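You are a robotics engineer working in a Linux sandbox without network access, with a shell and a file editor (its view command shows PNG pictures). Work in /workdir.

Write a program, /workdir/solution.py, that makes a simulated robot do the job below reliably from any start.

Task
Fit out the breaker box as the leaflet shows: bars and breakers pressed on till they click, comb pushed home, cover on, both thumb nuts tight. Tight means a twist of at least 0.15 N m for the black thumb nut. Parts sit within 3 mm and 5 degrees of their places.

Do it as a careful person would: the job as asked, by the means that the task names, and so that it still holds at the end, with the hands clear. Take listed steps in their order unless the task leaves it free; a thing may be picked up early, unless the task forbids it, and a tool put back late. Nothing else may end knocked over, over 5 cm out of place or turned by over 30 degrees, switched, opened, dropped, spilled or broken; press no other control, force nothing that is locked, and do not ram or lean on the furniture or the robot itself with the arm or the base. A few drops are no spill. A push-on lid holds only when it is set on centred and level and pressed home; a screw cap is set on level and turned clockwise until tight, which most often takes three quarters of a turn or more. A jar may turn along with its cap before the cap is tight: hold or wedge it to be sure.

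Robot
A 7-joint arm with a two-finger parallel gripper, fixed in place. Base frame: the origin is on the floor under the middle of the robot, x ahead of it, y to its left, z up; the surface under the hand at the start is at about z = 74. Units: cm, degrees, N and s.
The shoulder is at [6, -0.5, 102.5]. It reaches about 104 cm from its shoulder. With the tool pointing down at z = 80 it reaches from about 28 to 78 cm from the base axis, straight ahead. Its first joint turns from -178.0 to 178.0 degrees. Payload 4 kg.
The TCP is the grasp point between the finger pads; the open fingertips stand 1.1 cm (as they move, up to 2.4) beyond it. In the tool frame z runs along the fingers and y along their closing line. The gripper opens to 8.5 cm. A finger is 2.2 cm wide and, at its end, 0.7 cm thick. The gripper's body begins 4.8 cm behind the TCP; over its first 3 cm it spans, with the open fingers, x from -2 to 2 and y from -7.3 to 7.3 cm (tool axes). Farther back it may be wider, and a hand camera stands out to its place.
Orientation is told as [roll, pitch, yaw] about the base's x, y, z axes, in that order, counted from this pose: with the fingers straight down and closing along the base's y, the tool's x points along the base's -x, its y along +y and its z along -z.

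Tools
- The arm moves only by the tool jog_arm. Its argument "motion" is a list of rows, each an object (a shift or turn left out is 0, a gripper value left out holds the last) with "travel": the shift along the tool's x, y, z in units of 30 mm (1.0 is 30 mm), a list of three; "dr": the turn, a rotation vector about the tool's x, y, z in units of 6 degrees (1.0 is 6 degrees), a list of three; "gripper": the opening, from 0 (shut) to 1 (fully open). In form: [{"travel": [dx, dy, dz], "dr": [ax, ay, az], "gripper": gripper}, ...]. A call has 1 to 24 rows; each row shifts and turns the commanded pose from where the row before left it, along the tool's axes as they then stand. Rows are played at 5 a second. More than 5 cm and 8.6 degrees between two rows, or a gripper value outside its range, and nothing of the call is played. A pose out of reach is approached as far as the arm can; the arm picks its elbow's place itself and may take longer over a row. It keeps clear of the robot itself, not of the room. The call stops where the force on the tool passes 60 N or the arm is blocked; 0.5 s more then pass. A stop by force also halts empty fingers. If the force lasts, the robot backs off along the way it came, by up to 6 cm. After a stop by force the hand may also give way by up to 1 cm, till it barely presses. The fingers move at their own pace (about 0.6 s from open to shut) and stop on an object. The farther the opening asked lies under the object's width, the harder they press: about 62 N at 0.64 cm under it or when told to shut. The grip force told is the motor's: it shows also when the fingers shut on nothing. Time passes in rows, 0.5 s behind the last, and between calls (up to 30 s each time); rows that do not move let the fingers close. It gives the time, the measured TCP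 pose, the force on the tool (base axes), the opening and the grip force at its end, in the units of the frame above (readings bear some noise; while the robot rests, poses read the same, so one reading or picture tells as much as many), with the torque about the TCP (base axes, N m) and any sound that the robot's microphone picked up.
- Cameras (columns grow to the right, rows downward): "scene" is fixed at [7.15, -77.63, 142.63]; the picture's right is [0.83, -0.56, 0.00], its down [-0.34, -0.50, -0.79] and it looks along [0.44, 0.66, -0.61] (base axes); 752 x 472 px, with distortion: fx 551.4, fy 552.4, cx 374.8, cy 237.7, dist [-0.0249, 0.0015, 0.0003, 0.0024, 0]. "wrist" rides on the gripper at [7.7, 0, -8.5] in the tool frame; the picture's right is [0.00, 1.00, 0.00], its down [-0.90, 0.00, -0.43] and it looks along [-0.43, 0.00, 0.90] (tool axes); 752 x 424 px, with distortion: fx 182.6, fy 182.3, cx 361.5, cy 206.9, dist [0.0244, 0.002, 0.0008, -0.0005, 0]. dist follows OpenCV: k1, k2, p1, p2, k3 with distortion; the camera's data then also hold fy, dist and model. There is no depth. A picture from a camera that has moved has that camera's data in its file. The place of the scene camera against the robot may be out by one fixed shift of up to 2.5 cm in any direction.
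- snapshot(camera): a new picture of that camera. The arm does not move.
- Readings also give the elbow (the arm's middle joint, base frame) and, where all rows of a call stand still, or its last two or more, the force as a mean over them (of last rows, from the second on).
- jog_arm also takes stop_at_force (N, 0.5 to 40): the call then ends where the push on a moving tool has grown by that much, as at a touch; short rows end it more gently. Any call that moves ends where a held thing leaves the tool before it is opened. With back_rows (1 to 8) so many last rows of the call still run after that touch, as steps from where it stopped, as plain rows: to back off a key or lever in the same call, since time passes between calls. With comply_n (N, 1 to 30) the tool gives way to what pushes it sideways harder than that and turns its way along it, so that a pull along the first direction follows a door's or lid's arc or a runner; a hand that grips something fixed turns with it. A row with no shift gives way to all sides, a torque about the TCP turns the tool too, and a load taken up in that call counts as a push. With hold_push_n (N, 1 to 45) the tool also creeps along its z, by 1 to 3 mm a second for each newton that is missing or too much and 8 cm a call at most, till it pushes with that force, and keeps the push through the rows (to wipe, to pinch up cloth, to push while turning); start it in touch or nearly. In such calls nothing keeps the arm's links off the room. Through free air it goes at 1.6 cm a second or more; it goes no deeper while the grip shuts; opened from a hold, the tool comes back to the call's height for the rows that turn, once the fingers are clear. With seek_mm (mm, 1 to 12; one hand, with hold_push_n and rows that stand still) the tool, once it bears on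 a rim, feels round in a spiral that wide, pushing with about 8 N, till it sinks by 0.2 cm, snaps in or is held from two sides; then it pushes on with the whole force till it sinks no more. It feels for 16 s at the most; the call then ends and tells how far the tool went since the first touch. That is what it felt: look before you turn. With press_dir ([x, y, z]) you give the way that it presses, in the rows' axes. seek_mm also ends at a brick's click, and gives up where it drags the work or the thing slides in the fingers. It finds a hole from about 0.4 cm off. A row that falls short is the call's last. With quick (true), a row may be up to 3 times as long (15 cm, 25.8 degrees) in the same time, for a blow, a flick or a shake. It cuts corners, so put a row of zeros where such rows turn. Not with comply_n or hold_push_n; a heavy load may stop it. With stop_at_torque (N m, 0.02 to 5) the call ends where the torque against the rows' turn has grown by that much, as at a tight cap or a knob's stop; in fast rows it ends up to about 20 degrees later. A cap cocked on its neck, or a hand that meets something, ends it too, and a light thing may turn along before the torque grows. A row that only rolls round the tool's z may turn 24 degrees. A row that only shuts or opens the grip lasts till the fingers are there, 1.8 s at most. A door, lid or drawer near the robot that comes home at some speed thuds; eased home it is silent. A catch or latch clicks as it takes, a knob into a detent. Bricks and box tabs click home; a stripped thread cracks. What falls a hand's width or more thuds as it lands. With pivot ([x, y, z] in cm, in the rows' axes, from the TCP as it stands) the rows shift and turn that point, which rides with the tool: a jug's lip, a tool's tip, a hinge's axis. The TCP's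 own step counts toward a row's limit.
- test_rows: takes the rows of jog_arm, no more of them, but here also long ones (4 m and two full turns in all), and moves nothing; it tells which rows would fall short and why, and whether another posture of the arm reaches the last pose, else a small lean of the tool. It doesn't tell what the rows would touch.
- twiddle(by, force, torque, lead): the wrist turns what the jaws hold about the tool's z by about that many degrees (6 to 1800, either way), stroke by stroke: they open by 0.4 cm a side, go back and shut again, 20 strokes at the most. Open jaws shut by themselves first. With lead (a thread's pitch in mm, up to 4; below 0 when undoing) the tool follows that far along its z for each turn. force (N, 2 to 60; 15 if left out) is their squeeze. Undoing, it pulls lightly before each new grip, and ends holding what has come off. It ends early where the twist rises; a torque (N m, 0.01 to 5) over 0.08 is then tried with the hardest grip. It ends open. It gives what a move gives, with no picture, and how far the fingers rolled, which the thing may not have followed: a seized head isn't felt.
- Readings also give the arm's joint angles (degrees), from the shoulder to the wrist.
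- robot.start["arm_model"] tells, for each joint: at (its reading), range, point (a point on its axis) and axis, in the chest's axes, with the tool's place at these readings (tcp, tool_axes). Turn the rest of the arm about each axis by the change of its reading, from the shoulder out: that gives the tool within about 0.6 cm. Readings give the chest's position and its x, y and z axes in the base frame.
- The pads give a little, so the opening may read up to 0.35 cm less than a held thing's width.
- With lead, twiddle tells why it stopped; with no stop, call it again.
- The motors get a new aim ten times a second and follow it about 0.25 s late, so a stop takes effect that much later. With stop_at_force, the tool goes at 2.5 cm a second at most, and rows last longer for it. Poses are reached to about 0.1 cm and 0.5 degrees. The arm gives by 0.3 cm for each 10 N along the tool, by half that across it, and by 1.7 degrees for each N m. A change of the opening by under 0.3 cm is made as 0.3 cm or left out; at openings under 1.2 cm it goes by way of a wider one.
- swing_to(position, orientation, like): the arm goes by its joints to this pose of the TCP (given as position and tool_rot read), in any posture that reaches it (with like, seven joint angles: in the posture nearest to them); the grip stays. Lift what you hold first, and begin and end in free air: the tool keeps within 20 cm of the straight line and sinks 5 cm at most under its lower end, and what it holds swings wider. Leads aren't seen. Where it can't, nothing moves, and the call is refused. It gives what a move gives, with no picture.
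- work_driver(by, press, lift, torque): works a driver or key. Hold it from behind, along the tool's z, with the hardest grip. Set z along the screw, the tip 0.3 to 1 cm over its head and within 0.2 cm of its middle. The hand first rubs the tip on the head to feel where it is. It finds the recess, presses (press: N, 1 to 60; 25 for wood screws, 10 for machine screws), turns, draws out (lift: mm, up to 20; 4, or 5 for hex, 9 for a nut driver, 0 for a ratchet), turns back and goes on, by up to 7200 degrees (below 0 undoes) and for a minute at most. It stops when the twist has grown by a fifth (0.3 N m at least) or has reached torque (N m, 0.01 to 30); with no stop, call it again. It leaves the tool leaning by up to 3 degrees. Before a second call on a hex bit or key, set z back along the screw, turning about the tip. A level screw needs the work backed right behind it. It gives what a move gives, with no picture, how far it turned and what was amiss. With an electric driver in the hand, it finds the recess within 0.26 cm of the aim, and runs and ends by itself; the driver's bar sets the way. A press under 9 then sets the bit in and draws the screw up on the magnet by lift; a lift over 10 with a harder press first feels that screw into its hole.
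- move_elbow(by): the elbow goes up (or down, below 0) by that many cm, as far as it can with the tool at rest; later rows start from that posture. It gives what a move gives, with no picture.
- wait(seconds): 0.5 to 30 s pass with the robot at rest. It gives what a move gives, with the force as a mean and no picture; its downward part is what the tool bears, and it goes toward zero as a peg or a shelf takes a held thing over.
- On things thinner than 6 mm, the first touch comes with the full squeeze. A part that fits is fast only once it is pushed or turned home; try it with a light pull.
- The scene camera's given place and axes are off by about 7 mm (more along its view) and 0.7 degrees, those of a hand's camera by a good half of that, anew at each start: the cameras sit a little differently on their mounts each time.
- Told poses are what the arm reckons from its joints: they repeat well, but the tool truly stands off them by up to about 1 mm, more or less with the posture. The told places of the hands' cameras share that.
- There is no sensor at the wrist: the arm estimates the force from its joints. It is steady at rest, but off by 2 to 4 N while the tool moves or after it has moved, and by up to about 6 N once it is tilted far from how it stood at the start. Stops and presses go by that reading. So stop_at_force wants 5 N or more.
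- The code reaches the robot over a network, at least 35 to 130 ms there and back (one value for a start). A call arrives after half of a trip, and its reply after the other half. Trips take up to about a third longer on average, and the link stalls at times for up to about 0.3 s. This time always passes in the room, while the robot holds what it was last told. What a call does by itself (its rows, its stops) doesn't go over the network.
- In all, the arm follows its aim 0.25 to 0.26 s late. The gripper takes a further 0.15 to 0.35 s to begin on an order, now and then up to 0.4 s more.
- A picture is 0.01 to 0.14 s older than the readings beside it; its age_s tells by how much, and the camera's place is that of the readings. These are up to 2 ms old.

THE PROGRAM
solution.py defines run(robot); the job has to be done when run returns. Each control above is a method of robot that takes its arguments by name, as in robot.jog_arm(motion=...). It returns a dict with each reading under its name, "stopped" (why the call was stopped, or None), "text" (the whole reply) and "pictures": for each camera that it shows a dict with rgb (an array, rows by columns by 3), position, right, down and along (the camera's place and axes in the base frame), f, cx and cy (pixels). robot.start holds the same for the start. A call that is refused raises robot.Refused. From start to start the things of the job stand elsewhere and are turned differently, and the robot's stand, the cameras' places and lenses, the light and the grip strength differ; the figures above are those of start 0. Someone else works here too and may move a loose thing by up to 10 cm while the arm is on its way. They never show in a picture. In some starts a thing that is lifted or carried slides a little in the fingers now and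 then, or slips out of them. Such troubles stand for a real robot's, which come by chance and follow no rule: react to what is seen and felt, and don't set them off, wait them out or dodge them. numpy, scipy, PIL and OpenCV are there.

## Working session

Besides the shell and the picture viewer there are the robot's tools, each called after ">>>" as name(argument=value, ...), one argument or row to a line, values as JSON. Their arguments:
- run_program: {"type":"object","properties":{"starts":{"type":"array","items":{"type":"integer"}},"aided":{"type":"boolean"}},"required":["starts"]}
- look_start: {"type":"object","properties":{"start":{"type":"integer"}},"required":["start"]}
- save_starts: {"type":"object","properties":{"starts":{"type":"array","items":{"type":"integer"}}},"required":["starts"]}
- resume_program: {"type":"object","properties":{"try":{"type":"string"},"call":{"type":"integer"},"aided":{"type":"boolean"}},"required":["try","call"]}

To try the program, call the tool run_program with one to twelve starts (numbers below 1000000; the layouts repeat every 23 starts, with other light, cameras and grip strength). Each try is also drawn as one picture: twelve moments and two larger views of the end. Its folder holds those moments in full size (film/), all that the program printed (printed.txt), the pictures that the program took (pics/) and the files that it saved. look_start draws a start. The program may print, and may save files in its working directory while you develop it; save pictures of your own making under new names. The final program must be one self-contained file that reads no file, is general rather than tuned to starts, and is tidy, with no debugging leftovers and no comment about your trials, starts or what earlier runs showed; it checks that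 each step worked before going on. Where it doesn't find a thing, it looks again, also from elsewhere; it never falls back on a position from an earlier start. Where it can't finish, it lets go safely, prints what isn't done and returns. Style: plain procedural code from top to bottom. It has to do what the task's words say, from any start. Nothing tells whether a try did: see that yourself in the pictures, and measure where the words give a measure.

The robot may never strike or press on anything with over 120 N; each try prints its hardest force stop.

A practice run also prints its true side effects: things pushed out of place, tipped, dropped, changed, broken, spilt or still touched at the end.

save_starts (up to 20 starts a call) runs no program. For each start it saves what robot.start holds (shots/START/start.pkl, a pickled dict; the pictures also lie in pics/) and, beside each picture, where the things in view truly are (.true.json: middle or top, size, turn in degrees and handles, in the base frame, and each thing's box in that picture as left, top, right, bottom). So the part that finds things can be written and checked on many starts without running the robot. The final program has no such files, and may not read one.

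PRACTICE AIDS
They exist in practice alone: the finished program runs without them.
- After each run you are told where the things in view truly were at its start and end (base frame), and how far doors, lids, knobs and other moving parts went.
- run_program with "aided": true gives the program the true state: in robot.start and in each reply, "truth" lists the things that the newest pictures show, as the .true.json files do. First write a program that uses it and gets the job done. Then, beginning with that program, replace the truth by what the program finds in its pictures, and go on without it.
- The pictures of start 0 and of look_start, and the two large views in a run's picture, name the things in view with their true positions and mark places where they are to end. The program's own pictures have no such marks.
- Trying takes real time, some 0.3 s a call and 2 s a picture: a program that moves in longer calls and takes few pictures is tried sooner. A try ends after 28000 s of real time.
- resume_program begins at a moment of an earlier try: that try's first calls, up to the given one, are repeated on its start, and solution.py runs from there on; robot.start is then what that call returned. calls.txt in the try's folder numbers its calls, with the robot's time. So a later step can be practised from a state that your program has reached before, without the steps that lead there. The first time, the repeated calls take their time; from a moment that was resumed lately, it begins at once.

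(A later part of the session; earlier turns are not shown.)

```bash
cd /workdir && wc -l src/*.py && cat src/70_work.py
```

```text
   87 src/10_geom.py
  130 src/20_models.py
  181 src/30_vision.py
   73 src/32_fit.py
  154 src/34_find.py
  175 src/40_arm.py
  104 src/50_look.py
  177 src/60_plan.py
  311 src/70_work.py
 1392 total


# ---------------------------------------------------------------- taking and setting down

def grip(step):
    """Looks at a thing from close by and grips it as planned; False if the plan no longer suits its place."""
    name, poses = step['name'], world['poses']
    planned, opening = poses[name], min(step['width'] + 1.2, 8.5)
    tool = planned @ step['pick']
    lean = unit(np.cross(-Z, tool[:3, 2])) * min(tilt_of(tool), 20)
    outlook = tool_pose(tool[:3, 3], roll_of(tool), lean)
    set_fingers(opening)
    travel(in_the_clear(outlook @ frame((tool[2, 3] - TRAVEL_Z - 2) * Z), bulk()))
    if not look(name) or np.any(np.array(apart(planned, poses[name])) > (0.6, 6)):
        return False
    tool = poses[name] @ step['pick']
    travel(above(tool, bulk()))
    short = lower(tool)
    if short < 0.3:
        set_fingers(0)
        if abs(world['width'] - step['width']) < 0.4:
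            sunk = step['tool'][:3, :3].T @ poses[name][2, :3] * (world['tcp'][2, 3] - tool[2, 3])
            world.update({'held': name, 'held width': world['width'], 'in hand': inverse(step['tool'] @ frame(sunk * [1, 0, 1]))})
            return True
    if name == 'cover' and world['width'] < 0.5:
        poses[name] = poses[name] @ frame(rotation=turn(Z, 180))
    else:
        world['lost'].append(name)
        world['missed'].append(step['pick'])
    set_fingers(opening)
    raise Setback('the fingers missed the ' + name)


def release(spare):
    set_fingers(min(world['held width'] + spare, 8.5))
    rise()


def put_down(place):
    name = world['held']
    travel(above(place @ inverse(world['in hand']), bulk()))
    if not look() or lower(shifted(place, -0.1 * Z) @ inverse(world['in hand']), 5) > 1.25:
        raise Setback('the place for the ' + name + ' was not free')
    release(1.2)
    world['poses'][name], world['doubts'][name] = place, 0


def put_aside():
    """Sets what the hand holds down on a free piece of the table."""
    name, hold = world['held'], {'tool': inverse(world['in hand']), 'width': world['held width']}
    world['plans'] += 1
    maps = height_maps(name)
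    places = free_places(name, RESTS[name], maps)
    tools = places @ hold['tool']
    costs = hold_costs(tools[:, None], [hold], maps, collision=50)[:, 0]
    costs += 0.05 * np.linalg.norm(tools[:, :2, 3] - world['tcp'][:2, 3], axis=1)
    for row in np.argsort(costs)[:15]:
        if np.isfinite(costs[row]) and within_reach(tools[row]):
            return put_down(places[row])
    raise Stuck('no room to set the ' + name + ' down')


def base_shift():
    """How far the base has to come toward the robot for the upright hand to reach all the seats."""
    points = apply(world['poses']['base'], [(x, y, 12) for x, y, _ in SEATS.values()])
    pulls = np.arange(0, 14, 0.25)
    spare = np.array([spare_reach(np.array([tool_pose(point - pull * X) for point in points])).min() for pull in pulls])
    return 0 if spare[0] > 1.3 else pulls[np.minimum(spare, 2).argmax()]


def pull_base(distance):
    """Slides the base toward the robot by its rail or, first, takes a thing out of its way."""
    poses = world['poses']
    for name in [name for name in poses if name != 'base']:
        points = apply(poses[name], surface(MODELS[name], 1))[:, None] + np.linspace(0, distance + 0.4, 15)[:, None] * X
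        if (np.abs(apply(inverse(poses['base']), points)[..., :2]) < (11.3, 8.3)).all(-1).any():
            step = plan(name, away_from='base')
            if not step:
                raise Stuck('the base is out of reach and the ' + name + ' is in its way')
            if grip(step):
                put_down(step['place'])
            return
    holds = grasps('base')
    tools = np.array([[shifted(poses['base'], -pull * X) @ hold['tool'] for hold in holds] for pull in (0, distance)])
    hold = holds[hold_costs(tools, holds, height_maps('base'), collision=50).sum(0).argmin()]
    if grip(dict(hold, name='base', pick=hold['tool'])):
        move([shifted(world['aim'], -distance * X)], stop_at_force=25)
        pose = poses['base']
        release(1.2)
        poses['base'] = resting('base', turn(Z, heading(pose[:3, 0])), *pose[:2, 3])


# ---------------------------------------------------------------- mounting

def seat_tool(seat, offset):
    """The tool's pose that has the held part at an offset, in the base's axes, from its seat."""
    return world['poses']['base'] @ shifted(seat, offset) @ inverse(world['in hand'])


def line_up(seat, offset):
    """Brings the held part to an offset from its seat, looking at it and the base from above and from there."""
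    for _ in range(4):
        travel(above(seat_tool(seat, offset), bulk()))
        if look('base'):
            move([above(seat_tool(seat, offset), bulk())])
            if lower(seat_tool(seat, offset)) > 0.4:
                raise Setback('something stands over the seat')
            if look('base'):
                move([seat_tool(seat, offset)])
                return
    raise Setback('the base keeps moving')


def rub(offsets):
    """Moves the tool by small offsets along the base's x and y and back, as it presses down lightly."""
    axes, start = world['poses']['base'][:3, :2], shifted(world['aim'], -0.25 * Z)
    move([start] + [shifted(start, axes @ offset) for offset in offsets] + [start], step=0.1)


def clicks():
    """How many parts have been heard to click home, less those heard to come out again."""
    return world['sounds'].count('snap') - world['sounds'].count('pop')


def press_till_click(wanted):
    """Presses down by steps; a part that goes down without a click is then slid a little along its seat."""
    for goal in (18, 30, 40, 47, 52, 54):
        if clicks() < wanted and world['force'][2] < goal - 2:
            move([shifted(world['aim'], (world['force'][2] - goal) / 23 * Z)], step=0.25)
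    move([shifted(world['aim'], max(world['force'][2] - 4, 0) / 23 * Z)], step=0.5)
    eased = world['aim']
    for slide in (0, -0.15, 0.15):
        if clicks() < wanted:
            move([shifted(eased, slide * world['poses']['base'][:3, 0])], step=0.1)
    return clicks() >= wanted


def press_on(name, seat):
    """Presses a bar or a breaker on till it clicks. A breaker goes down clear of its neighbour and of the comb's shelf."""
    bar = 'bar' in name
    lead_in = np.array([0, 0, 1.5] if bar else [0.35, 0.15, 1.7])
    misses = [(0, 0, 0), (0.25, 0, 0), (-0.25, 0, 0)] if bar else [(0.05, 0, 0), (0.1, 0.12, 0), (0.1, -0.12, 0), (0.25, 0.2, 0)]
    wanted = clicks() + 1
    line_up(seat, lead_in)
    for miss in np.array(misses):
        move([seat_tool(seat, lead_in + miss)], step=0.5)
        if bar or lower(seat_tool(seat, lead_in + miss - 0.85 * Z)) < 0.2:
            move([seat_tool(seat, miss + 0.75 * Z)], step=0.2)
            if lower(seat_tool(seat, miss - 0.4 * Z), 6) < 0.85:
                if bar:
                    rub([(0.15, 0), (-0.15, 0)])
                if press_till_click(wanted):
                    return release(0.7)
        move([shifted(world['aim'], Z)], step=0.5)
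    raise Setback('the ' + name + ' did not click')


def push_comb(seat):
    """Sets the comb on its shelf and pushes it home with the fingers' sides or, for lack of room, a finger's back."""
    poses = world['poses']
    line_up(seat, (0, -1.65, 0.9))
    if lower(seat_tool(seat, (0, -1.65, -0.3)), 5) > 1.1:
        raise Setback('the comb did not reach its shelf')
    release(0.7)
    poses['comb'] = poses['base'] @ shifted(seat, -1.65 * Y)
    holds = [{'width': width, 'face': face, 'tool': frame([1.85, -7.35 - face, 2.3 + fingertip(width)], turn(Z, yaw) @ DOWN)}
             for yaw, width, face in ((90, 4, 1.1), (270, 4, 1.1), (0, 0, 0.95), (180, 0, 0.95))]
    tools = np.array([[poses['base'] @ hold['tool'] for hold in holds]])
    hold = holds[(hold_costs(tools, holds, height_maps('comb'), collision=30)[0] + [0, 0, 12, 12]).argmin()]
    set_fingers(hold['width'])
    off = np.eye(4)
    for force, allowed in ((9, 0.16), (12, 0.2), (16, 0.25), (19, 0.3)):
        start = poses['base'] @ hold['tool']
        travel(above(start, bulk()))
        if lower(start) < 0.3:
            move([poses['base'] @ shifted(hold['tool'], 2.7 * Y)], step=0.2, stop_at_force=force)
            front = apply(inverse(poses['base']), world['tcp'][:3, 3])[1] + hold['face']
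            poses['comb'] = poses['base'] @ shifted(seat, min(front + 0.64 - seat[1, 3], 0) * Y)
            if abs(off[0, 3]) > 0.1:
                move([shifted(world['aim'], poses['base'][:3, :2] @ way) for way in ((0, 0.1), (-off[0, 3], 0.1))])
            move([shifted(world['aim'], -poses['base'][:3, 1])], step=1)
        rise()
        if not look('base', 'comb'):
            break
        off = inverse(poses['base'] @ seat) @ poses['comb']
        if abs(off[0, 3]) < allowed and off[1, 3] > -allowed and abs(heading(off[:3, 0])) < 2:
            return
    raise Setback('the comb did not go home')


def cover_height(x, y):
    """Touches the cover's top with the shut fingers; returns how far it is over its seat there."""
    yaw = heading((inverse(world['poses']['base']) @ world['aim'] @ frame(rotation=DOWN))[:3, 0])
    tool = world['poses']['base'] @ frame([x, y, 5.5 + fingertip(0)], turn(Z, yaw) @ DOWN)
    travel(above(tool, bulk()))
    return lower(tool, 6) - 0.3


def set_cover(seat):
    """Lets the cover down over the breakers and studs, and rubs it home where it stands proud."""
    line_up(seat, (0, 0, 2.9))
    for x, y in ((0, 0), (0, -0.12), (0, 0.12), (0.2, 0), (-0.2, 0), (0.2, -0.2), (-0.2, -0.2), (0.2, 0.2), (-0.2, 0.2)):
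        move([seat_tool(seat, (x, y, 2.5))], step=0.5)
        if lower(seat_tool(seat, (x, y, 0.45)), 6) < 0.3:
            break
        move([shifted(world['aim'], Z)], step=0.5)
    else:
        raise Setback('the cover did not go over the studs')
    release(0.4)
    world['poses']['cover'] = world['poses']['base'] @ seat
    set_fingers(0)
    for wide in (0.2, 0.3, 0.4):
        proud = False
        for y in (-5.5, 6.3):
            if cover_height(0, y) > 0.1:
                proud = True
                rub([(0, -wide), (wide, 0), (0, wide), (-wide, 0)])
            rise()
        if not proud:
            return
    print('The cover may stand a little proud.')


def screw_on(name, seat):
    """Sets a thumb nut on its stud and turns it till it is tight."""
    line_up(seat, (0, 0, 2.3))
    for x, y in ((0, 0), (0.15, 0), (-0.15, 0), (0, 0.15), (0, -0.15), (0.2, 0.2), (-0.2, -0.2), (0.2, -0.2), (-0.2, 0.2)):
        move([seat_tool(seat, (x, y, 2.2))], step=0.5)
        if lower(seat_tool(seat, (x, y, 0.3)), 5) < 0.8:
            break
        move([shifted(world['aim'], 0.5 * Z)], step=0.5)
    else:
        raise Setback('the ' + name + ' did not go on its stud')
    world['held'] = None
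    for _ in range(4):
        reply = world['robot'].twiddle(by=1080, lead=1, torque=0.3)
        take_readings(reply)
        world['aim'] = world['tcp']
        if 'torque asked for' in str(reply['stopped']):
            return release(1.2)
    raise Stuck('the ' + name + ' does not get tight')


def fit_part(name):
    """Takes a part, by way of the table where it must be turned or taken anew, and mounts it."""
    for _ in range(16):
        try:
            rise()
            search()
            if world['held']:
                put_aside()
            if base_shift() and len(SOLIDS['base']) == len(MODELS['base']):
                pull_base(base_shift())
                continue
            step = plan_with_room(name)
            if not grip(step):
                continue
            if step['seat'] is None:
                put_down(step['place'])
                continue
            if name == 'comb':
                push_comb(step['seat'])
            elif name == 'cover':
                set_cover(step['seat'])
            elif 'nut' in name:
                screw_on(name, step['seat'])
            else:
                press_on(name, step['seat'])
            SOLIDS['base'] = np.vstack([SOLIDS['base'], MODELS[name] + np.r_[np.repeat(SEATS[name], 2), 0, 0]])
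            del world['poses'][name]
            return
        except Setback as setback:
            print('Trying again:', setback)
    raise Stuck('too many setbacks with the ' + name)


def start_up(robot):
    SOLIDS.update(MODELS)
    joints = np.array(robot.start['arm_model']['point'] + [robot.start['arm_model']['tcp']])
    world.clear()
    world.update({'robot': robot, 'held': None, 'sounds': '', 'poses': {}, 'lost': [], 'doubts': {}, 'missed': [], 'plans': 0,
                  'mount': np.eye(4), 'table colour': np.full(3, 130.0), 'front': 36, 'foot': 84, 'middle stand': 0,
                  'links': np.linalg.norm(np.diff(joints[1::2], axis=0), axis=1),
                  'shoulder': np.array([joints[0, 0], 0, robot.start['chest position'][2] + joints[1, 2]])})
    take_readings(robot.start)
    world['aim'] = world['tcp']


def let_go():
    """Leaves the hand empty and clear of the things."""
    rise()
    if world['held']:
        put_aside()
    travel(in_the_clear(tool_pose(world['tcp'][:3, 3] * [1, 1, 0] + (TABLE_Z + 25) * Z), bulk()))


def run(robot):
    start_up(robot)
    to_do = list(SEATS)
    try:
        survey()
        while to_do:
            fit_part(to_do[0])
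            del to_do[0]
    except (Stuck, Setback, robot.Refused) as reason:
        print('Stopped:', reason)
        print('Not done:', ', '.join(to_do))
    try:
        let_go()
    except (Stuck, Setback, robot.Refused) as reason:
        print('The hand is not clear:', reason)
```

```bash
cd /workdir && cat src/10_geom.py src/20_models.py src/40_arm.py
```

```text
"""Fits out the breaker box as its leaflet shows.

Lengths are in cm, angles in degrees; a pose is a 4 x 4 matrix. Things are found by fitting
models made of blocks and cylinders to the pictures of the hand camera.
"""
import cv2
import numpy as np
from scipy.spatial.transform import Rotation

X, Y, Z = np.eye(3)
TABLE_Z = 74.0
TRAVEL_Z = TABLE_Z + 9.3                    # above everything that stands on the table
DOWN = np.diag([-1.0, 1.0, -1.0])           # the tool's axes at roll, pitch and yaw 0
CAMERA = np.array([7.7, 0.0, -8.5])         # the hand camera in the tool's frame
CELL = 0.3                                  # grid of the search for things
ON_TABLE = (3, 3, 0.003, 0.01, 0.01, 15)    # how far a fit may shift and turn a resting thing
FIRM_IN_HAND = (0.3, 0.1, 0.005, 0.2, 0.2, 0.3)     # the same, in the tool's axes, for a held thing
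LOOSE_IN_HAND = (0.5, 0.1, 0.5, 1, 5, 1)            # and for one that has slid in the fingers

# The leaflet's steps: each part with its place in the frame of the box's base.
SEATS = {'blue bar': (-4.5, 6.2, 1.2), 'green bar': (3.5, 6.2, 1.2),
         'main switch': (-5.55, 0, 0.8), 'earth leakage unit': (-1.85, 0, 0.8), 'white breaker': (0.925, 0, 0.8),
         'first grey breaker': (2.775, 0, 0.8), 'second grey breaker': (4.625, 0, 0.8), 'black breaker': (6.475, 0, 0.8),
         'comb': (1.85, -4.64, 2.0), 'cover': (0, 0, 1.8), 'first nut': (-9.7, -6.4, 5.8), 'second nut': (9.7, 6.4, 5.8)}
EASIEST_FIRST = ('base', 'cover', 'comb', 'main switch', 'earth leakage unit', 'blue bar', 'green bar', 'first nut',
                 'second nut', 'white breaker', 'black breaker', 'first grey breaker', 'second grey breaker')

world = {}                                  # the robot, its last readings and all that is known of the things


class Setback(Exception):
    """A step went wrong and may be tried again."""


class Stuck(Exception):
    """The job can't go on."""


# ---------------------------------------------------------------- poses

def turn(axis, degrees):
    return Rotation.from_rotvec(np.radians(degrees) * np.asarray(axis, float)).as_matrix()


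def frame(position=(0, 0, 0), rotation=np.eye(3)):
    pose = np.eye(4)
    pose[:3, :3], pose[:3, 3] = rotation, position
    return pose


def inverse(pose):
    return frame(-pose[:3, :3].T @ pose[:3, 3], pose[:3, :3].T)


def apply(pose, points):
    return np.asarray(points, float) @ pose[:3, :3].T + pose[:3, 3]


def shifted(pose, by):
    return frame(pose[:3, 3] + by, pose[:3, :3])


def nudge(six):
    """The pose of a shift and a rotation vector in degrees."""
    return frame(six[:3], Rotation.from_rotvec(six[3:], degrees=True).as_matrix())


def twist(rotation):
    return Rotation.from_matrix(rotation).as_rotvec(degrees=True)


def apart(a, b):
    """Distance and angle between two poses."""
    return np.linalg.norm(a[:3, 3] - b[:3, 3]), np.linalg.norm(twist(a[:3, :3].T @ b[:3, :3]))


def heading(vector):
    return np.degrees(np.arctan2(vector[..., 1], vector[..., 0]))


def wrap(degrees):
    return (degrees + 180) % 360 - 180


def unit(vectors):
    return vectors / np.maximum(np.linalg.norm(vectors, axis=-1, keepdims=True), 1e-9)


# ---------------------------------------------------------------- models
# A solid is a row x0, x1, y0, y1, z0, z1, paint, round. A part's x points right as seen from
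# its front, its y to the back; its origin is the middle of its underside.

TABLE, BLACK, GREY, WHITE, RED, CREAM, BLUE, GREEN, ORANGE, BRASS, STEEL, SHELL, COPPER, LIGHT_PRINT, DARK_PRINT = range(15)
PAINTS = np.array([[1, 1, 1], [.11, .09, .08], [.38, .36, .35], [1.35, 1.27, 1.2], [1.2, .17, .12], [1.3, 1.14, .75],
                   [.23, .57, 1.13], [.33, .86, .3], [1.36, .7, .2], [.75, .5, .17], [1, .92, .82], [.82, .79, .74],
                   [.7, .25, .1], [.95, .9, .88], [.9, .85, .8]])


def block(x0, x1, y0, y1, z0, z1, paint=BLACK):
    return [min(x0, x1), max(x0, x1), min(y0, y1), max(y0, y1), z0, z1, paint, 0]


def post(x, y, radius, z0, z1, paint=BLACK):
    return [x - radius, x + radius, y - radius, y + radius, z0, z1, paint, 1]


def base_solids():
    solids = [block(-10.9, 10.9, -7.9, 7.9, 0, 0.8, SHELL), block(-8.2, 8.2, -1.75, 1.75, 0.8, 1.4, STEEL),
              block(-4, 7.6, -7.7, -4.12, 0.8, 2, GREY)]
    solids += [block(x - 0.7, x + 0.7, -0.24, 0.24, 1.4, 1.401) for x in np.arange(-3, 4) * 2.2]
    for s in (-1, 1):
        solids += [block(-11, 11, s * 7.7, s * 8, 0, 1.8, SHELL), block(s * 10.7, s * 11, -8, 8, 0, 1.8, SHELL),
                   post(s * 9.7, s * 6.4, 0.6, 0.8, 5.5, SHELL), post(s * 9.7, s * 6.4, 0.3, 5.5, 7.6, STEEL)]
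    for x, paint in ((-4.5, BLUE), (3.5, GREEN)):
        solids += [block(x - 3.1, x + 3.1, 5.2, 7.2, 0.8, 1.2, paint)]
        solids += [block(x + s * 2.85, x + s * 3.1, 5.2, 7.2, 0.8, 1.5, paint) for s in (-1, 1)]
    return solids


def breaker_solids(half, paint, lever):
    solids = [block(-half, half, -4, -1.8, 0, 0.6, paint), block(-half, half, 1.8, 4, 0, 0.6, paint),
              block(-half, half, -3.1, 4, 0.6, 4.5, paint), block(-half, half, -4, 0, 0.6, 1.5, paint),
              block(-half, half, -4, 0, 2.05, 4.5, paint), block(-half, half, -2.25, 2.25, 4.5, 6.4, paint),
              block(0.17 - half, half - 0.17, -1.7, 0.1, 6.4, 6.401),
              block(0.3 - half, half - 0.3, -1.5, -0.7, 6.4, 7.1, lever)]
    solids += [post(x, y, 0.36, 4.5, 4.501, SHELL) for x in {0.87 - half, half - 0.87} for y in (-3.2, 3.2)]
    if paint in (GREY, BLACK):
        solids.append(block(-0.7, 0.7, 0.8, 1.5, 6.4, 6.401, LIGHT_PRINT))
    return solids


def bar_solids(paint):
    solids = [block(-2.78, 2.78, -0.7, 0.7, 0, 1.38, paint), block(-2.58, 2.58, -0.44, 0.44, 1.38, 2.18, BRASS)]
    for x in np.arange(-2.5, 3) * 0.805:
        solids += [post(x, 0, 0.24, 2.18, 2.32, STEEL), block(x - 0.17, x + 0.17, -0.441, 0.441, 1.59, 1.93)]
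    return solids


def comb_solids():
    teeth = [block(x - 0.3, x + 0.3, 0.64, 1.44, 0.52, 0.55, COPPER) for x in np.arange(-2.5, 3) * 1.85]
    return [block(-5.5, 5.5, -0.64, 0.64, 0, 1.6, ORANGE)] + teeth


def cover_solids():
    solids = [block(-4.45, 4.45, 3.15, 4.55, 4, 5.5, WHITE), block(-6.8, -5.2, -4.1, -3.3, 4, 4.001, DARK_PRINT)]
    for s in (-1, 1):
        solids += [block(-11, 11, s * 2.35, s * 8, 3.97, 4, WHITE), block(s * 7.4, s * 11, -8, 8, 3.97, 4, WHITE),
                   block(-11, 11, s * 7.7, s * 8, 0, 4, WHITE), block(s * 10.7, s * 11, -8, 8, 0, 4, WHITE),
                   post(s * 9.7, s * 6.4, 0.37, 4, 4.001)]
    return solids


MODELS = {name: np.array(solids, float) for name, solids in {
    'base': base_solids(), 'cover': cover_solids(), 'comb': comb_solids(),
    'blue bar': bar_solids(BLUE), 'green bar': bar_solids(GREEN),
    'main switch': breaker_solids(1.76, RED, BLACK), 'earth leakage unit': breaker_solids(1.76, CREAM, BLUE),
    'white breaker': breaker_solids(0.87, WHITE, BLACK), 'black breaker': breaker_solids(0.87, BLACK, WHITE),
    'first grey breaker': breaker_solids(0.87, GREY, BLACK), 'second grey breaker': breaker_solids(0.87, GREY, BLACK),
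    'first nut': [post(0, 0, 1.24, 0, 1.4)], 'second nut': [post(0, 0, 1.24, 0, 1.4)]}.items()}
SOLIDS = dict(MODELS)                       # here the base grows by each part that is fitted to it

# The ways a thing can rest on the table, upright first.
RESTS = {name: [np.eye(3)] + [turn(axis, angle) for axis, angle in (
    () if name in ('base', 'cover') or 'nut' in name else
    ((X, 90), (X, 180)) if 'bar' in name or name == 'comb' else ((Y, 90), (Y, -90)))] for name in SOLIDS}


def corners(solids):
    return solids[:, [(i, j, k) for i in (0, 1) for j in (2, 3) for k in (4, 5)]]


def surface(solids, spacing):
    """Points all over the faces of solids."""
    clouds = []
    for solid in solids:
        low, high = solid[0:6:2], solid[1:6:2]
        ticks = [np.linspace(-1, 1, int(np.ceil(size / spacing)) + 1) for size in high - low]
        cube = np.stack(np.meshgrid(*ticks), -1).reshape(-1, 3)
        cube = cube[np.abs(cube).max(1) == 1]
        if solid[7]:
            cube[:, :2] = unit(cube[:, :2]) * np.abs(cube[:, :2]).max(1, keepdims=True)
        clouds.append((low + high) / 2 + cube * (high - low) / 2)
    return np.vstack(clouds)


def resting(name, rotation, x=0.0, y=0.0):
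    """The pose of a thing on the table with its middle over x, y."""
    points = corners(SOLIDS[name]).reshape(-1, 3)
    middle = rotation @ (points.min(0) + points.max(0)) / 2
    return frame([x - middle[0], y - middle[1], TABLE_Z - (points @ rotation[2]).min()], rotation)


def middle_of(name, pose):
    points = corners(SOLIDS[name]).reshape(-1, 3)
    return apply(pose, (points.min(0) + points.max(0)) / 2)


def fingertip(width):
    """How far the fingertips stand beyond the TCP at an opening."""
    return np.sqrt(5.75 ** 2 - (width / 2 - 0.57) ** 2) - 3.36


def hand_solids(width):
    """The hand in the tool's frame: ten solids for the fingers, then its body and the camera."""
    half, tip = width / 2, fingertip(width)
    solids = []
    for s in (-1, 1):
        solids += [block(-1.1, 1.1, s * half, s * (half + 0.7), tip - 0.65, tip),
                   block(-1.1, 1.1, s * half, s * (half + 1.1), tip - 3.9, tip - 0.65),
                   block(-1.4, 1.4, s * half, s * (half + 2.1), tip - 4.5, tip - 3.9),
                   block(-1.4, 1.4, s * (half + 0.2), s * (half + 3.05), tip - 5.6, tip - 4.5),
                   block(-2, 2, s * (half + 0.2), s * (half + 3.05), -6.5, tip - 5.4)]
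    reach = max(half + 3.05, 6.2)
    return np.array(solids + [block(-2, 2, -reach, reach, -9.3, -6), post(0, 0, 4.3, -34, -7.6),
                              block(3.8, 10.2, -1.5, 1.5, -13, -7.9), block(0, 7.8, -4.8, 4.8, -18.5, -14),
                              block(-6.3, -3.8, -2, 2, -13.5, -8.5)])



# ---------------------------------------------------------------- the arm

def take_readings(reply):
    world['tcp'] = frame(reply['position'], Rotation.from_euler('xyz', reply['tool_rot'], degrees=True).as_matrix() @ DOWN)
    world['force'] = np.array(reply['force'], float)
    world['width'] = reply['grip_width']
    world['joints'] = np.array(reply['joint angles'], float)
    world['sounds'] += str(reply.get('heard', ''))
    if world['held']:
        world['poses'][world['held']] = world['tcp'] @ world['in hand']


def rows_through(start, poses, step, angle):
    rows = []
    for pose in poses:
        distance, degrees = apart(start, pose)
        count = int(max(1, np.ceil(distance / step), np.ceil(degrees / angle)))
        shift, rotation = (pose[:3, 3] - start[:3, 3]) / count, start[:3, :3]
        spin = twist(rotation.T @ pose[:3, :3]) / count
        for _ in range(count):
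            rows.append({'travel': (rotation.T @ shift / 3).tolist(), 'dr': (spin / 6).tolist()})
            rotation = rotation @ Rotation.from_rotvec(spin, degrees=True).as_matrix()
        start = pose
    return rows


def move(poses, step=4.9, **options):
    """Moves the tool through the poses; returns why it ended early, or nothing."""
    rows = rows_through(world['aim'], poses, step, 8.4)
    for first in range(0, len(rows), 24):
        reply = world['robot'].jog_arm(motion=rows[first:first + 24], **options)
        take_readings(reply)
        reason = reply['stopped'] or next((key for key in reply if 'out of reach' in key), '')
        if reason:
            world['aim'] = world['tcp']
        if world['held'] and abs(world['width'] - world['held width']) > 0.6:
            world['aim'] = world['tcp']
            world['lost'].append(world['held'])
            world['held'] = None
            raise Setback('it slipped out of the fingers')
        if reason:
            return reason
    world['aim'] = poses[-1]
    if np.linalg.norm(world['force']) < 5:
        error = inverse(world['aim']) @ world['tcp']
        world['aim'] = world['aim'] @ nudge(0.3 * np.r_[error[:3, 3], twist(error[:3, :3])])
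    return ''


def set_fingers(width):
    world['held'] = None
    take_readings(world['robot'].jog_arm(motion=[{'gripper': float(np.clip(width / 8.5, 0, 1))}]))


def lower(pose, force=7):
    """Goes down to a pose, slowly at the end, or to a touch; returns how far above the pose it stopped."""
    for _ in range(2):
        height = world['aim'][2, 3] - pose[2, 3]
        move([shifted(pose, rise * Z) for rise in (1.2, 0.9, 0.6, 0.3) if rise < height] + [pose], stop_at_force=force)
        if world['tcp'][2, 3] < pose[2, 3] + 1.3:
            break
    return world['tcp'][2, 3] - pose[2, 3]


def tool_pose(position, roll=0.0, lean=(0, 0, 0)):
    """The tool, pointing down but for its lean; at roll 0 its camera is on the side away from the robot."""
    flat = turn(Z, heading(position) + 180 + roll) @ DOWN
    return frame(position, Rotation.from_rotvec(lean, degrees=True).as_matrix() @ flat)


def roll_of(poses):
    side, axis = poses[..., :3, 0], poses[..., :3, 2]
    return wrap(heading(side + axis * side[..., 2:] / (1.000001 - axis[..., 2:])) - heading(poses[..., :3, 3]))


def tilt_of(poses):
    return np.degrees(np.arccos(np.clip(-poses[..., 2, 2], -1, 1)))


def spare_reach(poses):
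    """How far, in cm, poses stay inside the arm's stretch, fold and wrist bend."""
    upper, fore, hand = world['links']
    axis = poses[..., :3, 2]
    wrist = poses[..., :3, 3] - hand * axis
    line = wrist - world['shoulder'][2] * Z - world['shoulder'][0] * unit(wrist * [1, 1, 0])
    distance = np.linalg.norm(line, axis=-1)
    along = unit(line)
    cosine = np.clip((distance ** 2 + fore ** 2 - upper ** 2) / (2 * distance * fore), -1, 1)[..., None]
    forearm = along * cosine - unit(Z - along * along[..., 2:]) * np.sqrt(1 - cosine ** 2)
    bend = np.degrees(np.arccos(np.clip((forearm * axis).sum(-1), -1, 1)))
    return np.minimum(np.minimum(upper + fore - distance, distance - 26), (112 - bend) / 3)


def stand_gap(points):
    """How far points are in front of the leaflet stands, which lean back from their foot line."""
    rise = points[..., 2] - TABLE_Z
    lean = np.where(np.abs(points[..., 1] - world['middle stand']) < 17, 0.577 * rise, np.minimum(0.2 + 0.4 * rise, 4))
    return world['foot'] + lean + 99 * (rise > 29) - points[..., 0]


def bulk():
    """Points of the hand and of what it holds, in the tool's frame."""
    points = surface(hand_solids(world['width']), 3)
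    if world['held']:
        points = np.vstack([points, apply(world['in hand'], corners(SOLIDS[world['held']]).reshape(-1, 3))])
    return points


def above(pose, points):
    return shifted(pose, max(0, TRAVEL_Z - apply(pose, points)[:, 2].min()) * Z)


def in_the_clear(pose, points):
    """The pose, moved up and toward the robot till it is clear of the things and the stands and well within reach."""
    pose = above(pose, points)
    pose = shifted(pose, min(0, stand_gap(apply(pose, points)).min() - 2) * X)
    outward = unit(pose[:3, 3] * [1, 1, 0])
    tries = np.array([shifted(pose, -step * outward) for step in np.r_[0:25:0.5, 0:-20:-0.5]])
    return tries[np.minimum(spare_reach(tries), 2.5).argmax()]


def route(start, roll, target, points, count=0):
    """Poses that lead from start, which has the given roll, to target without rolling past the wrist's limit."""
    ends = [np.r_[pose[:3, 3], spin, unit(np.cross(-Z, pose[:3, 2])) * tilt_of(pose)]
            for pose, spin in ((start, roll), (target, roll_of(target)))]
    change = ends[1] - ends[0]
    count = count or int(max(np.linalg.norm(change[:3]) / 4.2, np.linalg.norm(change[3:]) / 7)) + 1
    between = [ends[0] + share * change for share in np.arange(1, count) / count]
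    return [in_the_clear(tool_pose(state[:3], state[3], state[4:]), points) for state in between] + [target]


def present_roll():
    roll = roll_of(world['aim'])
    return roll if abs(roll) < 135 else roll + 360 * round((world['joints'][4] + world['joints'][6] - roll) / 360)


def rise():
    pose = above(world['aim'], bulk())
    if pose[2, 3] > world['aim'][2, 3] + 0.3:
        move([pose], step=2)


def unwind():
    """Goes high up and swings to a posture with the elbow up and all joints far from their ends."""
    x, y, z = world['aim'][:3, 3]
    move([shifted(world['aim'], [min(0, 50 - x), 0, max(0, TABLE_Z + 28 - z)])])
    position = np.array([46, np.clip(y, -30, 30), TABLE_Z + 32])
    yaw = float(heading(position))
    take_readings(world['robot'].swing_to(position=position.tolist(), orientation=[0, 0, wrap(yaw + 180)],
                                          like=[yaw, 20, 0, 80, 0, 80, 0]))
    world['aim'] = world['tcp']


def travel(target):
    """Goes up, and then over the things to a pose that is itself above them."""
    for _ in range(2):
        rise()
        if not move(route(world['aim'], present_roll(), target, bulk())) or apart(world['tcp'], target)[0] < 1:
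            return
        rise()
        unwind()
    raise Setback('the arm was stopped on its way')


def within_reach(*poses):
    """Whether the arm can go from where it is down to each of the poses in turn."""
    points, start, roll, path = bulk(), world['aim'], present_roll(), []
    for pose in poses:
        hover = above(pose, points)
        path += route(start, roll, hover, points, 9) + [pose, hover]
        start, roll = hover, roll_of(hover)
    rows = rows_through(world['aim'], path[:-1], 200, 170)
    return 'would fall short' not in world['robot'].test_rows(motion=rows)
```

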